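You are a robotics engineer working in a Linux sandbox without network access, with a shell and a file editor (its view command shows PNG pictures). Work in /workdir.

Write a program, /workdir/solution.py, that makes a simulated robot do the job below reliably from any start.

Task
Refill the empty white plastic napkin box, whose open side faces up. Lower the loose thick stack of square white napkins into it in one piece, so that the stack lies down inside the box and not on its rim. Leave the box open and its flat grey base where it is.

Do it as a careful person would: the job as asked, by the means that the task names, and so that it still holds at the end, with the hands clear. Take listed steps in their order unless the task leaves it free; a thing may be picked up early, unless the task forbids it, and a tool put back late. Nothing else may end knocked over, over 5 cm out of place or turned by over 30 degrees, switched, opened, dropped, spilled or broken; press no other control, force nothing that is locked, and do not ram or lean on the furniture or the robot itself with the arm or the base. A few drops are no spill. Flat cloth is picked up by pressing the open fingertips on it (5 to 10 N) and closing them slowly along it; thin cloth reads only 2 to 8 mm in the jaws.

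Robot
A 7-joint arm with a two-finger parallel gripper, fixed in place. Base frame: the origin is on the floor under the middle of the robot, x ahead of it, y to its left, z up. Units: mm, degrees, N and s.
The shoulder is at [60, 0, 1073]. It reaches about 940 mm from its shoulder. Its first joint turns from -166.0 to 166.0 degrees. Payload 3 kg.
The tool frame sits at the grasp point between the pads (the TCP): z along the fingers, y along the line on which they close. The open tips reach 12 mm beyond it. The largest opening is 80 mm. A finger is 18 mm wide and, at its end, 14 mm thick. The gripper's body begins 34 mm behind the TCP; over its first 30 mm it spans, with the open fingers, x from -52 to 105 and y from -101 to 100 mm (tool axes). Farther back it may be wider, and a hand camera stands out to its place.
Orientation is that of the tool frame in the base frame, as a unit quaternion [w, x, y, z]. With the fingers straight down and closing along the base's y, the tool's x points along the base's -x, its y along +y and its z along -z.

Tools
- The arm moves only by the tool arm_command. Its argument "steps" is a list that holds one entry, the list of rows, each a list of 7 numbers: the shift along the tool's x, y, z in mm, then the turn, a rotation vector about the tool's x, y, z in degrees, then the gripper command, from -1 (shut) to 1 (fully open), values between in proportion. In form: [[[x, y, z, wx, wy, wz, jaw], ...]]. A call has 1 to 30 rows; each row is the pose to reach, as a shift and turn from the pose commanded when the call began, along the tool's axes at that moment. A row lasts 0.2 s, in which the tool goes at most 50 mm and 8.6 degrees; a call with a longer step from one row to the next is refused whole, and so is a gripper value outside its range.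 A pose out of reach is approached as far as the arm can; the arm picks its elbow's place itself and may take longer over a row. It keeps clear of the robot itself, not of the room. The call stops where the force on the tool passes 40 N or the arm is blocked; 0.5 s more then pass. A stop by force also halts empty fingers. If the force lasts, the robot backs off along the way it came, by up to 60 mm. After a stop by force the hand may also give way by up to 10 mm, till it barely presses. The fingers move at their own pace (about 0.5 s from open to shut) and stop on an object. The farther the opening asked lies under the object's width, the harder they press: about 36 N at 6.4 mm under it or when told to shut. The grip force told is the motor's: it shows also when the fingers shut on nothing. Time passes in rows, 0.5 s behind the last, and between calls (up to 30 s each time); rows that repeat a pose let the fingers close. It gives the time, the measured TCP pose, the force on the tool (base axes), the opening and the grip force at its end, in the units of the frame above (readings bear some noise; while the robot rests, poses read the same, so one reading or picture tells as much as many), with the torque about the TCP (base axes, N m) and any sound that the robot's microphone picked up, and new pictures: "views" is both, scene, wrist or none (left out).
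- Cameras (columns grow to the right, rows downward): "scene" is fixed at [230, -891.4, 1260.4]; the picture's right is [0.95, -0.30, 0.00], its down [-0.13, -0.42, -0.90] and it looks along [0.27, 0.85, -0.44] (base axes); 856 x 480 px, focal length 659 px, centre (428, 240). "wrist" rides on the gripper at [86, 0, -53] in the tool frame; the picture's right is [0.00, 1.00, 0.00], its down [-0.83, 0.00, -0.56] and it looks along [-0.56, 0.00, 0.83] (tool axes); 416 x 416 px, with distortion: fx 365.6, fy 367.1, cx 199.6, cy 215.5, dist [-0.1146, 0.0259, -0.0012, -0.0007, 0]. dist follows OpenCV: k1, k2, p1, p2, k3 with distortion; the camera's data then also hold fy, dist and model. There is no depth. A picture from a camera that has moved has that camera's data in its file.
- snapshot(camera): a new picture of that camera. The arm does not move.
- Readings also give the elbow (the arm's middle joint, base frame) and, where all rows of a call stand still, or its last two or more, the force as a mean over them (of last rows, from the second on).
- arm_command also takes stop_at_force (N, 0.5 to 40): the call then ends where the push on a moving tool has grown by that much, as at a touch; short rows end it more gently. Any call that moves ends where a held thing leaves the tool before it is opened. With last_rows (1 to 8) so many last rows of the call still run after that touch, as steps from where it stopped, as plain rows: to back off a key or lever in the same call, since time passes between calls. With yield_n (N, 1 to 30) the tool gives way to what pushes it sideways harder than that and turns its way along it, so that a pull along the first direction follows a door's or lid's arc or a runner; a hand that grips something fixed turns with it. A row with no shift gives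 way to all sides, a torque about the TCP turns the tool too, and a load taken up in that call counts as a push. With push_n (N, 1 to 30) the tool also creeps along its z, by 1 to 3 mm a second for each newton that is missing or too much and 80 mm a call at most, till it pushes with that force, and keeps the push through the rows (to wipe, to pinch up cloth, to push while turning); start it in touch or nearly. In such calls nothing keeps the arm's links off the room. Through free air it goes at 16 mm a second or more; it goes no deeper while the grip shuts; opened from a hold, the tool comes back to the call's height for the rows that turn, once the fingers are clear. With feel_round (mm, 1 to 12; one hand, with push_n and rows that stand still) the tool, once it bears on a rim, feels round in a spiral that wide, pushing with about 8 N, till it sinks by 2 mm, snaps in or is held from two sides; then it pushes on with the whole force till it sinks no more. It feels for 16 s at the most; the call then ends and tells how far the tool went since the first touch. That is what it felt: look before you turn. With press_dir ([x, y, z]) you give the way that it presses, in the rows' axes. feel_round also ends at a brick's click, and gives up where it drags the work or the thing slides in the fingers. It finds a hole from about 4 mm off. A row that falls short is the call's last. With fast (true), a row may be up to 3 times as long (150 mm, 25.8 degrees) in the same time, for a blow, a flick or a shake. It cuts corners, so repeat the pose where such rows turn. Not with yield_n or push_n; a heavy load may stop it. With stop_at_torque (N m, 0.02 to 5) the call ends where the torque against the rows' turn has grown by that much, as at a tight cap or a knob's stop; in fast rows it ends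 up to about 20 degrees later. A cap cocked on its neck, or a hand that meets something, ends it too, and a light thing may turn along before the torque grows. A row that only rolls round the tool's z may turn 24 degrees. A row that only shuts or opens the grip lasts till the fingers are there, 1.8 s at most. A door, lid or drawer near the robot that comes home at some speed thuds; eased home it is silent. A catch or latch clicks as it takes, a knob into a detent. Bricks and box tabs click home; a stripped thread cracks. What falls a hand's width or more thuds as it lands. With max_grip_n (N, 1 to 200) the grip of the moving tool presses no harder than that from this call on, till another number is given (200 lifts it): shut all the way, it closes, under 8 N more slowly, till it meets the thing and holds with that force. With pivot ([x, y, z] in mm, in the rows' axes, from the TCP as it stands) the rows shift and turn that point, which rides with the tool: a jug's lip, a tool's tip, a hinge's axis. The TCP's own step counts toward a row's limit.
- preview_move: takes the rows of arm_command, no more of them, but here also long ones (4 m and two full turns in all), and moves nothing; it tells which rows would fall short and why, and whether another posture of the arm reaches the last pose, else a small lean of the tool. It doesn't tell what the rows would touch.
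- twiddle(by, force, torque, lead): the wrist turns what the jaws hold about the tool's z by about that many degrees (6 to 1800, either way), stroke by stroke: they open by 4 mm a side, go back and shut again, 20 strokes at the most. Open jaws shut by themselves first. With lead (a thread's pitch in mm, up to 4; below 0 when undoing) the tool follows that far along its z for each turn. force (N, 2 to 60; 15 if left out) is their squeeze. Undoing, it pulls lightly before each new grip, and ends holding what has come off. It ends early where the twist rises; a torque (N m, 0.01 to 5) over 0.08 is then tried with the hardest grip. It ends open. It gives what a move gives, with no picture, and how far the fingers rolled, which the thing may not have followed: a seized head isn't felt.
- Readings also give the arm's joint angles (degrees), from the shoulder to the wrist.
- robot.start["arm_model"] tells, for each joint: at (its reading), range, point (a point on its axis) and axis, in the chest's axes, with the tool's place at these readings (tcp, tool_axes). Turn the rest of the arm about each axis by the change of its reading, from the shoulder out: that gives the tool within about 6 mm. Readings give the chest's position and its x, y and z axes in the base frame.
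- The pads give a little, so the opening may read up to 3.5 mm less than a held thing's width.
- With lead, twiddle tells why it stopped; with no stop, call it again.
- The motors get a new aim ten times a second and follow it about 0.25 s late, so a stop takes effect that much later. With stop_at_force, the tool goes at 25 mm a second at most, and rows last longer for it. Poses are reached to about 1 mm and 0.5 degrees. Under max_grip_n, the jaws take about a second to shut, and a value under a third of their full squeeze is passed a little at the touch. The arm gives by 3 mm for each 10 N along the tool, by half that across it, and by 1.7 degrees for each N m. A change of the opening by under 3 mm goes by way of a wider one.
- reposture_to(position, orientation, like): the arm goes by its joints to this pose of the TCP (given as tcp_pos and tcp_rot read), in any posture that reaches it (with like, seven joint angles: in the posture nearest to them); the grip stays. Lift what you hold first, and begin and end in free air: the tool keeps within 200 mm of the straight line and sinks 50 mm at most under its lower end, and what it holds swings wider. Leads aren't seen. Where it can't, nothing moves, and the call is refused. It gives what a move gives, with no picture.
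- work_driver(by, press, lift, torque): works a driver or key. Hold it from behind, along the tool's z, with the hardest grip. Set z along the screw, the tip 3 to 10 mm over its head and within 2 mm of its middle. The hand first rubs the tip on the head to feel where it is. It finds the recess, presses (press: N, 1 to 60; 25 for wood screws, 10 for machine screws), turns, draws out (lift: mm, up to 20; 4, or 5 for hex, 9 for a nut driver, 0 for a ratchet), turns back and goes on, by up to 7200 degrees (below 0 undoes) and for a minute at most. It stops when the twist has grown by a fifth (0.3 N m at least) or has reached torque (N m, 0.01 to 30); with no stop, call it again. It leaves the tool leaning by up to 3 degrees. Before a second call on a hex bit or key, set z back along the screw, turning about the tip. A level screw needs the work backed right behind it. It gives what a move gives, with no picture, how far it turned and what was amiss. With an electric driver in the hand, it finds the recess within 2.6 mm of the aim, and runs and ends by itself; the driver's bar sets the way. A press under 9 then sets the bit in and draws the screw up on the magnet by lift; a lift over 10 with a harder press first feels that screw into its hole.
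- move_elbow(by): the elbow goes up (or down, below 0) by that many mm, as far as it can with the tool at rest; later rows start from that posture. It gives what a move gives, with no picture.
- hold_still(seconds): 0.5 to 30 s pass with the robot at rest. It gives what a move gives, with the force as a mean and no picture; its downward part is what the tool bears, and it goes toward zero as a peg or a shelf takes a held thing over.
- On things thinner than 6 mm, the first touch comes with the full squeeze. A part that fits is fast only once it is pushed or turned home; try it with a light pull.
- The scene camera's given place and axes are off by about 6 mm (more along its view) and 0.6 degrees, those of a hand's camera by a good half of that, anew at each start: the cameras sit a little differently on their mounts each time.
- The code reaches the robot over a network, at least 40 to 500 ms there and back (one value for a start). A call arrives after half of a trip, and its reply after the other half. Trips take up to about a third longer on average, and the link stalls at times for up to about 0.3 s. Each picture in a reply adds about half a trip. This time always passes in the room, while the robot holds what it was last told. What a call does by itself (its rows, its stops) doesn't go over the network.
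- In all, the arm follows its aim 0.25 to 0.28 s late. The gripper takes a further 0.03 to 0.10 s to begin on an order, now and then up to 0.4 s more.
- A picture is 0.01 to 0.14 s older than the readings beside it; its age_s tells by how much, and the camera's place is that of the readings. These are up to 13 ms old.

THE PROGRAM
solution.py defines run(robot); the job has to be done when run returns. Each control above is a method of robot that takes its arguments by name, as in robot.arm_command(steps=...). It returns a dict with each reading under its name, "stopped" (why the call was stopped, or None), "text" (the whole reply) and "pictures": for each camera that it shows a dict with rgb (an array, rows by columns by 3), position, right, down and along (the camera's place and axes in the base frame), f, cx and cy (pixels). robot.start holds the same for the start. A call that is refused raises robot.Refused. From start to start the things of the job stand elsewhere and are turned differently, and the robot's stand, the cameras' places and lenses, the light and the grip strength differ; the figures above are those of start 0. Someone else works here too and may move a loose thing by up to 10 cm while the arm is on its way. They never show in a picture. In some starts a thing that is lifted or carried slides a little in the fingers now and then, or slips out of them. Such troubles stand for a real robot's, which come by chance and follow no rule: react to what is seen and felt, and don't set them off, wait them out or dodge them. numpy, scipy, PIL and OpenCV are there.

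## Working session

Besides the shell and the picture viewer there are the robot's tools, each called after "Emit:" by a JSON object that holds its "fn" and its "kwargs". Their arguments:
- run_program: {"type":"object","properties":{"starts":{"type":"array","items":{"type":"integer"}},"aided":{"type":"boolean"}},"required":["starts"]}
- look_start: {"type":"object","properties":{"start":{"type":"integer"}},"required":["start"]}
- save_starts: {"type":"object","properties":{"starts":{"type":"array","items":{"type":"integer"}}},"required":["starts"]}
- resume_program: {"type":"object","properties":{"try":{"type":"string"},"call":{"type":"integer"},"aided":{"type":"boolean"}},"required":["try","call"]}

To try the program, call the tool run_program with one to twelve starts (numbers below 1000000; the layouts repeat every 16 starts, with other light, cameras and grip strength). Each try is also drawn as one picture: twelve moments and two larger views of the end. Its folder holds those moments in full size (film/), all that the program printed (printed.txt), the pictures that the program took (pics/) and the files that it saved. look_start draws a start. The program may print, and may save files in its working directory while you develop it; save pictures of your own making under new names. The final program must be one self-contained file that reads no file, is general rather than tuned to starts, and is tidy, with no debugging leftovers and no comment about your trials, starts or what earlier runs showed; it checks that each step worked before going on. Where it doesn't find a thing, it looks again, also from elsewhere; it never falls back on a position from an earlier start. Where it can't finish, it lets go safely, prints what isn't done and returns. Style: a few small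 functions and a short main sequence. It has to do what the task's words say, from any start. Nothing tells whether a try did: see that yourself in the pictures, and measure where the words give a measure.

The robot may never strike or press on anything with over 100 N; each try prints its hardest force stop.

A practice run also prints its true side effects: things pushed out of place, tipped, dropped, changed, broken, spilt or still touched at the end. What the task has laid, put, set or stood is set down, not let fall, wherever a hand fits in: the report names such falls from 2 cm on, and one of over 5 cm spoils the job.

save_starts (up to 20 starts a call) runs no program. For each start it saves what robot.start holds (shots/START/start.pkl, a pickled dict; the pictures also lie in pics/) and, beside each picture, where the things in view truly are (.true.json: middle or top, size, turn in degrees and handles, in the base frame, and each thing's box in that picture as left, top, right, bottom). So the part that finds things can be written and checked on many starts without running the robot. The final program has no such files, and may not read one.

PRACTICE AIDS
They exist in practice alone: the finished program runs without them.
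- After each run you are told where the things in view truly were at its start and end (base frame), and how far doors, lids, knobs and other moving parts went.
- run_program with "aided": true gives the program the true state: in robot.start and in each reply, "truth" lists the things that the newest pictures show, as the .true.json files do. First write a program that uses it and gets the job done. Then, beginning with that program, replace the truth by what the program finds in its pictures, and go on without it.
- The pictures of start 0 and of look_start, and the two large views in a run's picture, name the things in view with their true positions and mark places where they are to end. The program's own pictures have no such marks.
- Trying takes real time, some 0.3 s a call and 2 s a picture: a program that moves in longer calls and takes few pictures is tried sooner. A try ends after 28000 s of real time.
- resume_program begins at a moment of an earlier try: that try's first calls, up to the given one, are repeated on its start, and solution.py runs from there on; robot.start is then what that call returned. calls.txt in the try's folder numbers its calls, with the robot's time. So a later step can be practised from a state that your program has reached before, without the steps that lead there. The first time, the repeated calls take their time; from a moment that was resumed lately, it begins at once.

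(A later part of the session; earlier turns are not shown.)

```bash
cd /workdir && cat main.py
```

```text
"""Lay the stack of napkins into the open napkin box.

The stack is wider than the jaws, so it is pinched across one corner, carried level and lowered
until the fingertips are just over the rim. A slack grip then lets it sink to the box's floor.
If it is not seen lying there, it is nudged off the rim, or sought and picked up again.
Lengths are in mm and angles in degrees. Poses are 4 x 4; that of a thing is that of its top.
"""
from itertools import chain

import cv2
import numpy as np
from scipy.ndimage import map_coordinates, uniform_filter1d
from scipy.optimize import least_squares
from scipy.spatial.transform import Rotation

COUNTER = 750.0                         # rough height to search at; true heights are measured
SIDE = {"stack": 104.3, "box": 113.5}   # of the stack, and of the middle line of the box's rim
HIGH = {"stack": 34.0, "box": 60.0}
SQUARE = np.array([[1, 1, 0], [-1, 1, 0], [-1, -1, 0], [1, -1, 0]]) / 2
SHOULDER = np.array([60.0, 0.0])
NEAREST = 350.0                         # with the hand nearer to the shoulder, the elbow swings out behind
PINCH_OUT, PINCH_DOWN = 61.0, 5.3       # the TCP from the middle of the stack's top
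GOOD_GAP = (20.0, 33.0)                 # opening of the jaws on a well pinched corner
CARRY = 60.0                            # the TCP over the rim on the way
SURE = 0.75                             # share of an outline that has to match for a thing to be found


class Trouble(Exception):
    """A step has not worked."""


# ---------------------------------------------------------------- poses

def pose(shift=(0, 0, 0), turn=(0, 0, 0)):
    T = np.eye(4)
    T[:3, :3] = Rotation.from_rotvec(turn, degrees=True).as_matrix()
    T[:3, 3] = shift
    return T


def place(T, points):
    return np.asarray(points, float) @ T[:3, :3].T + T[:3, 3]


def between(A, B):
    """B in the frame of A."""
    return np.linalg.inv(A) @ B


def raised(T, by):
    return pose((0, 0, by)) @ T


def yaw(T):
    return np.degrees(np.arctan2(T[1, 0], T[0, 0]))


def tilt(T):
    return np.degrees(np.arccos(min(abs(T[2, 2]), 1)))


def apart(A, B):
    return np.linalg.norm(A[:2, 3] - B[:2, 3])


def bearing(point):
    return np.degrees(np.arctan2(point[1] - SHOULDER[1], point[0] - SHOULDER[0]))


def hand(point, heading, lean=0):
    """Fingers down, the wrist camera looking toward `heading`; `lean` tips that side down."""
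    return pose(point, (0, 0, heading)) @ pose(turn=(0, 180 + lean, 0))


def tool_pose(reading):
    w, x, y, z = reading["tcp_rot"]
    return pose(reading["tcp_pos"], Rotation.from_quat([x, y, z, w]).as_rotvec(degrees=True))


def polar(T):
    """Radius, bearing and height round the shoulder, wrist turn within its free range, two leans."""
    heading, *leans = Rotation.from_matrix(T[:3, :3] * [-1, 1, -1]).as_euler("ZYX", degrees=True)
    round_by = bearing(T[:, 3])
    turn = (heading - round_by + 135) % 360 - 135
    return np.array([np.linalg.norm(T[:2, 3] - SHOULDER), round_by, T[2, 3], turn, *leans])


def within(T, near, far=np.inf):
    """T shifted along its bearing so that its radius lies between `near` and `far`."""
    radius = polar(T)[0]
    return pose((*(T[:2, 3] - SHOULDER) * (np.clip(radius, near, far) / radius - 1), 0)) @ T


def path(start, goal, step):
    """Poses up to `goal`, at most `step` and 8 degrees apart, that swing round the robot."""
    a, b = polar(start), polar(goal)
    d = b - a
    length = np.linalg.norm([d[0], np.radians(d[1]) * max(a[0], b[0]), d[2]])
    angle = np.hypot(d[1] + d[3], d[4]) + abs(d[5])
    poses = []
    for radius, round_by, z, turn, *leans in np.linspace(a, b, 2 + int(max(length / step, angle / 8)))[1:]:
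        T = pose((*SHOULDER, z), (0, 0, round_by)) @ pose((radius, 0, 0))
        T[:3, :3] = Rotation.from_euler("ZYX", [round_by + turn, *leans], degrees=True).as_matrix() * [-1, 1, -1]
        poses.append(T)
    return poses


def corners(stack):
    """The stack's four top corners, then the four under them."""
    top = SQUARE * SIDE["stack"]
    return place(stack, np.vstack([top, top - [0, 0, HIGH["stack"]]]))


# ---------------------------------------------------------------- seeing

def camera_pose(picture):
    return np.vstack([np.column_stack([picture[k] for k in ("right", "down", "along", "position")]), [0, 0, 0, 1]])


class View:
    """One picture with its camera; `mount` corrects the camera's given pose."""

    def __init__(self, reading, camera, mount=np.eye(4)):
        picture = reading["pictures"][camera]
        self.given, self.mount = camera_pose(picture), mount
        self.focal = np.array([picture["f"], picture.get("fy", picture["f"])])
        self.centre = np.array([picture["cx"], picture["cy"]])
        self.dist = picture.get("dist", np.zeros(5))
        self.grey = cv2.GaussianBlur(picture["rgb"].astype(np.float32).mean(axis=2), (0, 0), 0.6)
        self.free = np.ones(self.grey.shape, np.uint8)
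        if camera == "wrist":
            self.hide_fingers(tool_pose(reading), reading["finger_gap"] / 2)

    def hide_fingers(self, tool, half_gap):
        for side in (1, -1):
            for sections in (((12, 0, 13), (-10, 0, 14)), ((-1, 8, 15), (-28, 12, 28))):
                self.hide(place(tool, [(x, side * (half_gap + y), z) for z, *ys in sections
                                       for y in ys for x in (-8, 8)]))

    def hide(self, points, outside=False):
        """Disregard what lies within the hull of these points, or else what lies outside it."""
        hull = cv2.convexHull(self.project(points).round().astype(np.int32))
        inside = cv2.fillConvexPoly(np.zeros_like(self.free), hull, 1)
        self.free &= inside if outside else 1 - cv2.dilate(inside, np.ones((7, 7)))

    def eye(self):
        return (self.given @ self.mount)[:3, 3]

    def project(self, points):
        q = place(np.linalg.inv(self.given @ self.mount), points)
        x, y = np.moveaxis(np.clip(q[..., :2] / np.maximum(q[..., 2:], 1), -1.2, 1.2), -1, 0)
        k1, k2, p1, p2, k3 = self.dist
        r = x * x + y * y
        g = 1 + r * (k1 + r * (k2 + r * k3))
        bent = [x * g + 2 * p1 * x * y + p2 * (r + 2 * x * x), y * g + p1 * (r + 2 * y * y) + 2 * p2 * x * y]
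        return np.stack(bent, -1) * self.focal + self.centre

    def sample(self, points):
        """Brightness at these points of the room, and whether they are in sight."""
        at = np.moveaxis(self.project(points), -1, 0)[::-1]
        return map_coordinates(self.grey, at, order=1, mode="nearest"), map_coordinates(self.free, at, order=0) > 0


def square_score(light, seen, kind, cell, k):
    """For each cell of a top-down picture, how well the thing, set upright, fits around it."""
    half = int(round(SIDE[kind] / cell / 2))
    sides = []
    for axis in (0, 1):
        order = 1 if axis == 0 else -1
        smooth = cv2.blur(light, (5, 1)[::order])
        before, after = np.roll(smooth, k, axis), np.roll(smooth, -k, axis)
        ok = seen * np.roll(seen, k, axis) * np.roll(seen, -k, axis)
        for sign in (1, -1):
            if kind == "box":       # a thin bright line, a cell either way allowed
                edge = cv2.dilate(smooth - np.maximum(before, after), np.ones((3, 1)[::order])) / 0.15
            else:
                edge = sign * (before - after) / 0.3
            line = cv2.blur(np.clip(edge, -0.5, 1) * ok, (2 * half - 3, 1)[::order])
            sides.append(np.roll(line, -sign * half, axis))
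    score = np.mean(np.sqrt(np.maximum(sides, 0)), axis=0)
    if kind == "stack":     # its top is plain, and about the brightest thing in sight
        inside = (2 * half - 9,) * 2
        mean = cv2.blur(light, inside)
        spread = np.sqrt(np.maximum(cv2.blur(light * light, inside) - mean * mean, 0))
        score += 0.6 * np.minimum(mean, 0) - spread
    return score


def search(view, kind, plane, reach, cell=2.0):
    """Up to three (score, pose) of the thing in `plane`, within `reach` of that plane's origin.

    Of its four like poses, the one is given whose x points 0 to 90 degrees left of its bearing."""
    n = int((reach + SIDE[kind]) / cell)
    steps = np.arange(-n, n + 1) * cell
    grid = np.dstack([*np.meshgrid(steps, steps), np.zeros((2 * n + 1,) * 2)])
    grey, seen = view.sample(place(plane, grid))
    if seen.sum() < 500:
        return []
    layers = np.dstack([np.log((grey + 10) / np.percentile(grey[seen] + 10, 99.5)), seen]).astype(np.float32)
    k = int(np.clip(np.linalg.norm(view.eye() - plane[:3, 3]) / view.focal[0] * 1.6 + 1, 2, 4))
    best, turn = np.full(seen.shape, -1.0), np.zeros(seen.shape)
    for angle in range(0, 90, 3):
        M = cv2.getRotationMatrix2D((n, n), angle, 1)
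        light, ok = cv2.split(cv2.warpAffine(layers, M, seen.shape))
        score = square_score(light, np.floor(ok + 0.01), kind, cell, k)
        score = cv2.warpAffine(score, M, seen.shape, flags=cv2.WARP_INVERSE_MAP | cv2.INTER_NEAREST)
        turn[score > best] = angle
        best = np.maximum(best, score)
    radius = np.linalg.norm(place(plane, grid)[..., :2] - SHOULDER, axis=-1)
    best[(radius < 300) | (radius > 1000) | (np.linalg.norm(grid, axis=-1) > reach)] = -1
    found = []
    while len(found) < 3 and best.max() > 0.5:
        at = np.unravel_index(best.argmax(), best.shape)
        T = plane @ pose(grid[at], (0, 0, turn[at]))
        found.append((best[at], T @ pose(turn=(0, 0, -90 * ((yaw(T) - bearing(T[:, 3])) // 90)))))
        best[np.linalg.norm(grid - grid[at], axis=-1) < 60] = -1
    return found


def outline(view, kind, T):
    """Points of the box's rim or the stack's silhouette in its own frame, with the ways along and out."""
    top, drop = SQUARE * SIDE[kind], np.array([0, 0, -HIGH[kind]])
    eye = place(np.linalg.inv(T), view.eye())
    outs = SQUARE + np.roll(SQUARE, 1, 0)
    facing = (outs @ eye > SIDE[kind] / 2) & (kind == "stack")
    edges = [(top[i - 1] + drop * facing[i], top[i] + drop * facing[i], outs[i]) for i in range(4)]
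    for i in np.flatnonzero(facing != np.roll(facing, -1)):
        across = np.cross(top[i] - eye, drop)
        edges.append((top[i], top[i] + drop, across / np.linalg.norm(across) * np.sign(across @ top[i])))
    rows = []
    for a, b, out in edges:
        length = np.linalg.norm(b - a)
        rows += [(a + (b - a) * s / length, (b - a) / length, out) for s in np.arange(4, length - 3, 6)]
    return np.moveaxis(np.array(rows), 1, 0)


def edge_points(view, kind, T, span):
    """Outline points in sight; for each, the pixel, normal and contrast of the best edge within `span`."""
    points, ways, outs = outline(view, kind, T)
    shifts = np.arange(-span - 3, span + 3.01, 0.25)
    lines = points[:, None] + shifts[:, None] * outs[:, None]
    grey, seen = view.sample(place(T, [lines + s * ways[:, None] for s in np.linspace(-2.5, 2.5, 6)]))
    light, seen = np.log(grey.mean(axis=0) + 10), seen.all(axis=0)
    width = 3 if kind == "box" else 4
    light = light if kind == "box" else uniform_filter1d(light, 7)
    fall = (np.roll(light, width, 1) - np.roll(light, -width, 1)) * np.roll(seen, 7, 1) * np.roll(seen, -7, 1)
    if kind == "box":       # the rim is a bright line: a rise and then a fall
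        fall = np.sqrt(np.maximum(np.roll(fall, -5, 1), 0) * np.maximum(-np.roll(fall, 5, 1), 0))
    best = np.arange(len(points)), 12 + fall[:, 12:-12].argmax(axis=1)
    pixels = view.project(place(T, lines[best]))
    normals = (view.project(place(T, lines[best] + ways)) - pixels)[:, ::-1] * [1, -1]
    normals /= np.linalg.norm(normals, axis=1, keepdims=True) + 1e-9
    keep = seen[:, len(shifts) // 2 - 7:len(shifts) // 2 + 8].all(axis=1)
    return points[keep], pixels[keep], normals[keep], fall[best][keep]


def fit(views, kind, T, freedom, spans=(8, 4, 2, 2), about=None, calibrate=False):
    """Fit the thing's outline to the views; `freedom` tells how far (3 shifts, 3 turns) T may be off.

    Returns the pose and the share of the outline that matches in the worst view.
    With `calibrate` the views' common mount is fitted too."""
    scale = np.array([*freedom, *((4, 4, 4, 0.5, 0.5, 0.5) if calibrate else ())], float)
    mount, about = views[0].mount, T if about is None else about

    def moved(x):
        x = x * scale
        for view in views if calibrate else ():
            view.mount = mount @ pose(x[6:9], x[9:])
        return about @ pose(x[:3], x[3:6]) @ between(about, T)

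    def misses(x, edges):
        now = moved(x)
        return [np.where(contrast > 0.04, ((view.project(place(now, points)) - pixels) * normals).sum(axis=1), 99)
                for view, (points, pixels, normals, contrast) in zip(views, edges)]

    def cost(x, edges, soft):
        miss = np.concatenate(misses(x, edges)) / soft
        return np.concatenate([np.sign(miss) * np.sqrt(np.log1p(miss * miss)), x])

    x = np.zeros(len(scale))
    for span in spans:
        edges = [edge_points(view, kind, moved(x), span) for view in views]
        x = least_squares(cost, x, args=(edges, span / 2.5), max_nfev=30).x
    return moved(x), min((abs(miss) < 2).sum() / max(len(miss), 12) for miss in misses(x, edges))


# ---------------------------------------------------------------- moving

class Arm:
    """The robot with its newest reading."""

    def __init__(self, robot):
        self.robot, self.now, self.jaw = robot, robot.start, 1.0
        self.home = self.pose()
        self.camera = between(self.home, camera_pose(robot.start["pictures"]["wrist"]))
        self.mount = np.eye(4)

    def pose(self):
        return tool_pose(self.now)

    def gap(self):
        return self.now["finger_gap"]

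    def rows(self, start, poses):
        steps = [between(start, T) for T in poses]
        turns = [Rotation.from_matrix(T[:3, :3]).as_rotvec(degrees=True) for T in steps]
        return [[[*T[:3, 3].tolist(), *turn.tolist(), self.jaw] for T, turn in zip(steps, turns)]]

    def reaches(self, goal):
        return "every row is in reach" in self.robot.preview_move(steps=self.rows(self.pose(), [goal]))["text"]

    def go(self, goal, step=45, **options):
        """Move to the pose and come to rest; tells whether the arm got there."""
        start = self.pose()
        poses = path(start, goal, step) + [goal]
        for part in (poses[i:i + 20] for i in range(0, len(poses), 20)):
            self.now = self.robot.arm_command(steps=self.rows(start, part), **options)
            start = part[-1]
            if self.now["stopped"] or np.linalg.norm(between(start, self.pose())[:3, 3]) > 6:
                return False
        return True

    def must_go(self, goal, step=45, **options):
        if not self.go(goal, step, **options):
            raise Trouble(f"the arm did not get there: {self.now['stopped'] or 'out of reach'}")

    def settle(self, goal, step, **options):
        """Go there and then make good what the arm has missed."""
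        for _ in range(4):
            self.must_go(goal, step, **options)
            if np.linalg.norm(between(goal, self.pose())[:3, 3]) < 1:
                break

    def travel(self, goal):
        """Go a long way; the wrist turns with the arm drawn in, where it has reach to spare."""
        for T in (self.pose(), goal) if abs(polar(goal) - polar(self.pose()))[3] > 20 else ():
            if polar(T)[0] > 700:
                self.go(within(T, 0, 700))
        return self.go(goal)

    def over(self, height):
        """The present pose, at another height."""
        return raised(self.pose(), height - self.pose()[2, 3])

    def grip(self, opening, force=24):
        self.jaw = float(min(opening / 40 - 1, 1))
        self.now = self.robot.arm_command(steps=[[[0, 0, 0, 0, 0, 0, self.jaw]] * 2], max_grip_n=force)

    def look(self):
        return View({**self.now, "pictures": self.robot.snapshot(camera="wrist")["pictures"]}, "wrist", self.mount)

    def viewpoint(self, target, heading, lean, distance):
        """The tool pose from which the wrist camera has `target` in the middle of its picture."""
        return within(hand(target, heading, lean) @ pose(-place(self.camera, (0, 0, distance))), NEAREST)


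# ---------------------------------------------------------------- finding

def recognise(view, kind, spot):
    """The likeliest pose of the thing near `spot`, in a list; the stack may also lie on the rim or aslant."""
    level = pose((*spot[:2], COUNTER + HIGH[kind]))
    askew = [raised(level, HIGH["box"])] + [raised(level, 35) @ pose(turn=(angle * np.cos(a), angle * np.sin(a), 0))
                                            for angle in (15, 30) for a in np.arange(8) * np.pi / 4]
    for planes in ([level], askew if kind == "stack" else []):
        hits = [hit for plane in planes for hit in search(view, kind, plane, 130) if hit[0] > 0.6]
        if hits:
            return [max(hits, key=lambda hit: hit[0])[1]]
    return []


def survey(arm, kind, near, known=False):
    """Measure the thing from several sides: its pose, the share of its outline that shows, the views.

    A thing `known` to be at `near` is measured even if too little of it shows to recognise it."""
    arm.travel(arm.viewpoint((*near[:2, 3], COUNTER + HIGH[kind]), bearing(near[:, 3]) + 130, 25, 320))
    views = [arm.look()]
    guesses = recognise(views[0], kind, near[:3, 3]) + [near] * known
    if not guesses:
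        return near, 0, views
    for turn, lean, distance in ((130, 25, 220), (20, -10, 230), (-50, 25, 260)):
        goal = arm.viewpoint(guesses[0][:3, 3], bearing(guesses[0][:, 3]) + turn, lean, distance)
        if arm.reaches(goal) and arm.travel(goal):
            views.append(arm.look())
    lean, spans = (5, (14, 8, 4, 2, 2)) if kind == "stack" else (0.01, (8, 4, 2, 2))
    fits = [fit(views, kind, T, (20, 20, 15, lean, lean, 5), spans, calibrate=not known) for T in guesses]
    return *max(fits, key=lambda found: found[1]), views


def sightings(arm, kind):
    """Poses where the like of the thing shows: to the scene camera, then to the wrist camera all round."""
    level = COUNTER + HIGH[kind]
    arm.travel(arm.home)
    view = View(arm.robot.snapshot(camera="scene"), "scene")
    yield from (T for _, T in search(view, kind, pose((400, 0, level)), 900))
    lookout = within(arm.home, 480)[:3, 3]
    for heading in bearing(lookout) + np.array([80, 40, 0, -40, -80]):
        arm.travel(hand(lookout, heading, -15))
        ahead = pose((*lookout[:2], level), (0, 0, heading)) @ pose((300, 0, 0))
        yield from (T for score, T in search(arm.look(), kind, ahead, 400) if score > 0.65)


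def find(arm, kind, *likely):
    """The thing's pose, from a survey of the `likely` poses or of wherever it is sighted."""
    for near in chain((T for T in likely if T is not None), sightings(arm, kind)):
        T, share, views = survey(arm, kind, near)
        if share > SURE:
            arm.mount = views[0].mount
            return T
    raise Trouble(f"the {kind} is not in sight")


def inspect(arm, box):
    """The box's pose now, and whether the stack lies "inside" it, "on" its rim or "elsewhere"."""
    seen, rim_share, views = survey(arm, "box", box, known=True)
    if rim_share < 0.2:
        return box, "on"
    for view in views:
        view.hide(place(seen, SQUARE * (SIDE["box"] - 5)), outside=True)
    lying = raised(seen, HIGH["stack"] + 2 - HIGH["box"])
    for play in SQUARE * 5:
        stack, share = fit(views, "stack", lying @ pose(play), (2, 2, 4, 0.01, 0.01, 2), spans=(3, 2, 2))
        if share > 0.55 and abs(stack[2, 3] - lying[2, 3]) < 6:
            return seen, "inside"
    return seen, "on" if rim_share < 0.9 else "elsewhere"


# ---------------------------------------------------------------- the job

def pinch_pose(stack, corner):
    return stack @ hand((0, 0, -PINCH_DOWN), 45 + 90 * corner) @ pose((PINCH_OUT, 0, 0))


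def choose_corner(stack, box, rank):
    """The corner that is easy to reach, lies high and keeps the hand off the box; rank 1 is the next best."""
    def cost(corner):
        T = pinch_pose(stack, corner)
        tips = place(between(box, T), [(x, y, 12) for x in (-9, 9) for y in (-41, -13, 13, 41)])
        if any((abs(tips[:, :2]).max(axis=1) < SIDE["box"] / 2 + 2) & (tips[:, 2] < 0)):
            return np.inf
        crowding = max(215 - apart(T @ pose((26, 0, 0)), box), 0)
        return abs(polar(T)[3] - 10) + 2 * crowding - 10 * T[2, 3]

    chosen = sorted(range(4), key=cost)[rank]
    if cost(chosen) == np.inf:
        raise Trouble("the box is in the way of the fingers")
    return chosen


def pinch(arm, stack, corner):
    """Take the stack by a corner; returns its likely pose in the tool's frame, sagging a little."""
    arm.grip(54)
    for height in (110, 30):
        arm.must_go(pinch_pose(stack, corner) @ pose((0, 0, -height)))
        seen, share = fit([arm.look()], "stack", stack, (3, 3, 0.3, 0.1, 0.1, 2), spans=(6, 3, 2))
        if share < 0.5:
            raise Trouble("the stack is no longer where it was")
        if height > 100:
            stack = seen
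    arm.settle(pinch_pose(stack, corner), 5, stop_at_force=5)
    arm.grip(0, force=7)        # a soft first touch centres the corner instead of squeezing it out
    arm.grip(0)
    if not GOOD_GAP[0] < arm.gap() < GOOD_GAP[1]:
        raise Trouble("the corner is not well pinched")
    return pose((-1, 0, 0), (0, 4, 0)) @ between(pinch_pose(stack, corner), stack)


def check_hold(arm, pinched):
    """The stack's pose in the tool's frame as it hangs now, if it is still fit to go in."""
    def contrast(T):
        seen = edge_points(view, "stack", T, 1.5)[3]
        return np.minimum(seen, 0.3).sum() / max(len(seen), 12)

    view, tool = arm.look(), arm.pose()
    likeliest = max((tool @ pose(turn=(0, sag, 0)) @ pinched for sag in range(-3, 60, 3)), key=contrast)
    stack, share = fit([view], "stack", likeliest, (1.5, 0.7, 1, 1, 4, 4), spans=(6, 3, 2, 2), about=tool)
    held = between(tool, stack)
    if not GOOD_GAP[0] < arm.gap() < GOOD_GAP[1] or tilt(held) > 13 or share < 0.4:
        raise Trouble("the stack has slipped in the fingers")
    return held


def lift(arm, pinched, box):
    """Try the hold just off the counter, then rise over the rim; returns the stack's pose in the tool's frame."""
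    arm.must_go(arm.pose() @ pose((0, 0, -30)), 10)
    held = check_hold(arm, pinched)
    arm.must_go(arm.over(max(box[2, 3] + CARRY, arm.pose()[2, 3])), 15)
    return held


def over_box(box, held, lean):
    """The tool pose that centres the held stack in the box, the fingertips just over the rim."""
    T = hand((0, 0, 0), yaw(box) - 45, lean)
    T = pose(turn=(0, 0, (yaw(box) - yaw(T @ held) + 45) % 90 - 45)) @ T
    middle = place(T @ held, (0, 0, -HIGH["stack"] / 2))
    tips = place(T, [(-9, 0, 12), (9, 0, 12)])[:, 2].min()
    return pose(box[:3, 3] - [*middle[:2], tips - 2]) @ T


def best_lean(arm, held, box):
    """The steepest dip of the stack's far corner with which the arm still reaches the box."""
    for lean in range(12, -21, -4):
        if arm.reaches(over_box(box, held, lean)):
            return lean
    raise Trouble("the box is out of reach")


def carry(arm, pinched, held, box):
    """Bring the stack over the box, watching it on the way; returns its pose in the tool's frame."""
    goal = raised(over_box(box, held, min(best_lean(arm, held, box), 0)), CARRY - 14)
    for T in reversed(path(arm.pose(), goal, 20)[::-7]):
        arm.must_go(T, 21)
        held = check_hold(arm, pinched)
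    return held


def spot_box(arm, held, box):
    """The box's pose as seen past the held stack; if it has been moved, it is sought from higher up."""
    view = arm.look()
    view.hide(corners(arm.pose() @ held))
    seen, share = fit([view], "box", box, (4, 4, 0.3, 0.01, 0.01, 3), spans=(6, 3, 2, 2))
    if share > 0.6:
        return seen
    arm.must_go(within(raised(arm.pose(), 130), NEAREST + 30), 20)
    view = arm.look()
    view.hide(corners(arm.pose() @ held))
    for _, T in search(view, "box", pose(box[:3, 3]), 130):
        seen, share = fit([view], "box", T, (9, 9, 0.3, 0.01, 0.01, 4))
        if share > 0.7:
            return seen
    raise Trouble("the box is no longer where it was")


def lower(arm, held, box):
    """Let the stack into the box, far corner first, and ease it down onto the floor."""
    lean = best_lean(arm, held, box)
    upright = over_box(box, held, min(lean, 0))
    arm.settle(raised(upright, 30), 10)
    arm.go(raised(upright, 9), 3, stop_at_force=4)
    arm.go(over_box(box, held, lean), 1.5, stop_at_force=4)
    for force in (12, 6):
        arm.grip(0, force)


def put_back(arm, taken):
    """Lay the stack down where it was taken; coming in aslant lays it flat even if it hangs."""
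    arm.go(arm.over(taken[2, 3] + 150), 20)
    arm.go(raised(taken @ pose((-65, 0, 0)), 130), 20)
    if not arm.go(raised(taken, 2), 5, stop_at_force=10):
        arm.go(arm.over(taken[2, 3] + 2), 5, stop_at_force=4)


def transfer(arm, stack, corner, box):
    """One go at moving the stack into the box; ends with an empty hand. Returns the box's pose."""
    taken = None
    try:
        pinched, taken = pinch(arm, stack, corner), arm.pose()
        held = carry(arm, pinched, lift(arm, pinched, box), box)
        box = spot_box(arm, held, box)
        lower(arm, carry(arm, pinched, held, box), box)
    except (Trouble, arm.robot.Refused) as trouble:
        print(f"Starting over: {trouble}.")
        if taken is not None and arm.gap() > 5:
            put_back(arm, taken)
    finally:
        arm.grip(arm.gap() + 14)
        arm.go(raised(arm.pose(), 110), 15)
    return box


def nudge(arm, box):
    """Ease a stack that has caught on the rim inward with the fingertips, from each side in turn."""
    stack, share, _ = survey(arm, "stack", box)
    if share > SURE and apart(box, stack @ pose((0, 0, -HIGH["stack"] / 2))) > 20:
        return      # it juts out too far for that, and has to be picked up again
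    arm.grip(50)
    for side in range(4):
        wall = box @ pose(turn=(0, 0, 90 * side))
        heading = bearing(box[:, 3]) + (yaw(wall) - bearing(box[:, 3]) + 80) % 180 - 80
        for lean in (0, -10, -20):
            clear, start, end = (hand(place(wall, (out, 0, up)), heading, lean)
                                 for out, up in ((70, 90), (85, 42), (55, 16)))
            if arm.reaches(start) and arm.travel(clear):
                if arm.go(start, 5, stop_at_force=3):
                    arm.go(end, 3, stop_at_force=6)
                arm.go(clear, 15)
                break


def run(robot):
    arm, stack, box = Arm(robot), None, None
    for rank in (0, 0, 1, 0, 1, 0):
        try:
            if box is not None:
                box, where = inspect(arm, box)
                if where == "on":
                    nudge(arm, box)
                    box, where = inspect(arm, box)
                if where == "inside":
                    print("The stack lies in the box.")
                    return
            stack = find(arm, "stack", stack, box)
            if box is None or apart(stack, box) > 140:
                box = find(arm, "box", box)
            box = transfer(arm, stack, choose_corner(stack, box, rank), box)
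        except (Trouble, robot.Refused) as trouble:
            print(f"Starting over: {trouble}.")
    print("Not done: the stack was not seen lying in the box.")
```

```bash
cd /workdir && ls runs/023_start206 runs/023_start206/pics && cat runs/023_start206/printed.txt && cat runs/023_start206/calls.txt | cut -c1-220 | head -120
```

```text
runs/023_start206:
calls.txt
film
film.png
pics
printed.txt
solution.py

runs/023_start206/pics:
000_scene.json
000_scene.png
000_wrist.json
000_wrist.png
002_scene.json
002_scene.png
006_wrist.json
006_wrist.png
009_wrist.json
009_wrist.png
013_wrist.json
013_wrist.png
016_wrist.json
016_wrist.png
019_scene.json
019_scene.png
022_wrist.json
022_wrist.png
025_wrist.json
025_wrist.png
029_wrist.json
029_wrist.png
032_wrist.json
032_wrist.png
036_wrist.json
036_wrist.png
039_wrist.json
039_wrist.png
041_wrist.json
041_wrist.png
044_wrist.json
044_wrist.png
046_wrist.json
046_wrist.png
049_wrist.json
049_wrist.png
053_wrist.json
053_wrist.png
055_wrist.json
055_wrist.png
059_wrist.json
059_wrist.png
062_wrist.json
062_wrist.png
066_wrist.json
066_wrist.png
069_wrist.json
069_wrist.png
072_scene.json
072_scene.png
075_wrist.json
075_wrist.png
078_wrist.json
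078_wrist.png
082_wrist.json
082_wrist.png
085_wrist.json
085_wrist.png
089_wrist.json
089_wrist.png
091_wrist.json
091_wrist.png
094_wrist.json
094_wrist.png
096_wrist.json
096_wrist.png
098_wrist.json
098_wrist.png
101_wrist.json
101_wrist.png
103_wrist.json
103_wrist.png
107_wrist.json
107_wrist.png
110_wrist.json
110_wrist.png
114_wrist.json
114_wrist.png
117_wrist.json
117_wrist.png
119_scene.json
119_scene.png
121_wrist.json
121_wrist.png
124_wrist.json
124_wrist.png
128_wrist.json
128_wrist.png
131_wrist.json
131_wrist.png
135_wrist.json
135_wrist.png
137_wrist.json
137_wrist.png
140_wrist.json
140_wrist.png
142_wrist.json
142_wrist.png
144_wrist.json
144_wrist.png
146_wrist.json
146_wrist.png
150_wrist.json
150_wrist.png
153_wrist.json
153_wrist.png
157_wrist.json
157_wrist.png
160_wrist.json
160_wrist.png
163_wrist.json
163_wrist.png
167_wrist.json
167_wrist.png
169_scene.json
169_scene.png
171_wrist.json
171_wrist.png
174_wrist.json
174_wrist.png
178_wrist.json
178_wrist.png
181_wrist.json
181_wrist.png
184_wrist.json
184_wrist.png
186_wrist.json
186_wrist.png
193_wrist.json
193_wrist.png
197_wrist.json
197_wrist.png
200_wrist.json
200_wrist.png
201_wrist.json
201_wrist.png
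204_wrist.json
204_wrist.png
215_wrist.json
215_wrist.png
218_wrist.json
218_wrist.png
221_wrist.json
221_wrist.png
224_wrist.json
224_wrist.png
Starting over: the box is not in sight.
Starting over: the box is not in sight.
Starting over: the box is not in sight.
The stack lies in the box.
1 1.1 s arm_command
2 1.4 s snapshot
3 8.2 s arm_command
4 9.8 s arm_command
5 10.1 s snapshot
6 10.6 s preview_move
7 12.3 s arm_command
8 12.9 s snapshot
9 13.3 s preview_move
10 17.3 s arm_command
11 17.6 s snapshot
12 18.1 s preview_move
13 21.1 s arm_command
14 21.4 s snapshot
15 24.0 s arm_command
16 24.3 s snapshot
17 30.8 s arm_command
18 31.1 s snapshot
19 31.6 s preview_move
20 33.2 s arm_command
21 33.5 s snapshot
22 34.0 s preview_move
23 38.0 s arm_command
24 38.2 s snapshot
25 38.7 s preview_move
26 41.7 s arm_command
27 42.0 s snapshot
28 47.1 s arm_command
29 49.7 s arm_command
30 50.0 s snapshot
31 53.0 s arm_command
32 53.3 s snapshot
33 57.5 s arm_command
34 57.8 s snapshot
35 60.2 s arm_command
36 60.5 s snapshot
37 62.9 s arm_command
38 63.3 s snapshot
39 68.1 s arm_command
40 68.4 s snapshot
41 73.5 s arm_command
42 74.8 s arm_command
43 75.1 s snapshot
44 77.7 s arm_command
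45 78.0 s snapshot
46 83.4 s arm_command
47 85.2 s arm_command
48 85.5 s snapshot
49 86.1 s preview_move
50 87.7 s arm_command
51 88.1 s snapshot
52 88.5 s preview_move
53 92.5 s arm_command
54 92.8 s snapshot
55 93.3 s preview_move
56 96.3 s arm_command
57 96.6 s snapshot
58 99.4 s arm_command
59 99.7 s snapshot
60 105.8 s arm_command
61 106.1 s snapshot
62 106.6 s preview_move
63 108.2 s arm_command
64 108.5 s snapshot
65 109.0 s preview_move
66 113.1 s arm_command
67 113.4 s snapshot
68 113.9 s preview_move
69 116.9 s arm_command
70 117.2 s snapshot
71 122.3 s arm_command
72 125.0 s arm_command
73 125.4 s snapshot
74 128.2 s arm_command
75 128.5 s snapshot
76 132.8 s arm_command
77 133.0 s snapshot
78 135.6 s arm_command
79 136.0 s snapshot
80 138.4 s arm_command
81 138.8 s snapshot
82 141.4 s arm_command
83 141.7 s snapshot
84 144.3 s arm_command
85 144.6 s snapshot
86 149.9 s arm_command
87 151.7 s arm_command
88 152.0 s snapshot
89 152.5 s preview_move
90 154.1 s arm_command
91 154.6 s snapshot
92 155.1 s preview_move
93 159.1 s arm_command
94 159.4 s snapshot
95 159.9 s preview_move
96 162.9 s arm_command
97 163.2 s snapshot
98 165.7 s arm_command
99 166.0 s snapshot
100 172.2 s arm_command
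101 172.5 s snapshot
102 173.0 s preview_move
103 174.7 s arm_command
104 174.9 s snapshot
105 175.4 s preview_move
106 179.4 s arm_command
107 179.8 s snapshot
108 180.2 s preview_move
109 183.2 s arm_command
110 183.5 s snapshot
111 188.6 s arm_command
112 191.2 s arm_command
113 191.5 s snapshot
114 194.4 s arm_command
115 194.8 s snapshot
116 198.8 s arm_command
117 199.1 s snapshot
118 201.7 s arm_command
119 202.0 s snapshot
120 204.6 s arm_command
```

```bash
cd /workdir && cat t7.py | head -60; cat devtail.py; cat runs/023_start206/pics/022_wrist.json; python3 - <<'E'
from PIL import Image
names=['022_wrist','025_wrist','029_wrist','032_wrist','075_wrist','078_wrist','082_wrist','085_wrist','171_wrist','174_wrist','178_wrist','181_wrist']
W=Image.new('RGB',(416*4,416*3))
for i,n in enumerate(names):
    W.paste(Image.open(f'runs/023_start206/pics/{n}.png'),(416*(i%4),416*(i//4)))
W.save('/tmp/m206.png')
E
```

```text
from show import *
import main,json,time
ST={0:(520,-100),1:(438,368),2:(438,368),3:(368,368),4:(332,-474),5:(403,332),6:(438,368),7:(403,332),8:(438,368),9:(438,438),10:(570,-100),11:(438,368),12:(403,403),13:(438,438),14:(368,368),15:(520,-100)}
BX={0:(499,-327),1:(580,167),2:(730,362),3:(582,263),4:(393,-781),5:(803,146),6:(643,289),7:(564,232),8:(561,218),9:(704,498),10:(503,-389),11:(681,343),12:(618,335),13:(717,359),14:(511,114),15:(356,-251)}
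def load(base):
    pic=json.load(open(base+'.json')); pic['rgb']=cv2.imread(base+'.png')[...,::-1].copy(); return pic
if __name__=='__main__':
  seen=set()
  for d in sorted(glob.glob('runs/*_start*'))+sorted(glob.glob('shots/*')):
    s=int(d.split('start')[-1].split('/')[-1])
    if s in seen or d.startswith(('runs/013','runs/009')): continue
    try: v=View({'pictures':{'scene':load(d+'/pics/000_scene')}},'scene')
    except Exception: continue
    seen.add(s); o=f'{s:4d}'
    for kind,tr in (('box',BX[s%16]),):
        r=search(v,kind,pose((400,0,COUNTER+HIGH[kind])),900)
        o+=''.join(f" {sc:.2f}{'' if np.linalg.norm(T[:2,3]-tr[:2])<55 else 'x'}" for sc,T in r)
    print(o.ljust(24),end='\n' if len(seen)%5==0 else '')


# ================= development recorder
import pickle as _pk, sys as _sys
_LOG=[]
class _Proxy:
    def __init__(s,r): s._r=r; s.start=r.start; s.Refused=r.Refused; _LOG.append(('call','start',{},dict(r.start),''))
    def __getattr__(s,n):
        f=getattr(s._r,n)
        def g(**kw):
            fr=_sys._getframe(1); names=[]
            while fr and len(names)<5: names.append(fr.f_code.co_name); fr=fr.f_back
            r=f(**kw); _LOG.append(('call',n,kw,dict(r),'<'.join(names))); return r
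        return g
def _wrap(name):
    f=globals()[name]
    def g(*a,**k):
        r=f(*a,**k); rr=r[:2] if name=='survey' else r
        _LOG.append(('fn',name,[x for x in a if isinstance(x,(str,np.ndarray,int,float))],rr,[x.mount for x in a if isinstance(x,Arm)]+[x[0].mount for x in a if isinstance(x,list)])); return r
    globals()[name]=g
for _n in ('fit','survey','pinch','check_hold','carry','inspect','spot_box'): _wrap(_n)
_run=run
def run(robot):
    try: _run(_Proxy(robot))
    finally: _pk.dump(_LOG,open('log.pkl','wb'))
{"position": [566.6, 60.0, 1125.5], "right": [-0.6265, -0.7795, 0.0034], "down": [-0.7693, 0.619, 0.1585], "along": [-0.1257, 0.0966, -0.9873], "f": 365.6, "cx": 199.6, "cy": 215.5, "fy": 367.1, "dist": [-0.1146, 0.0259, -0.0012, -0.0007, 0], "model": "radial", "age_s": 0.029}
```

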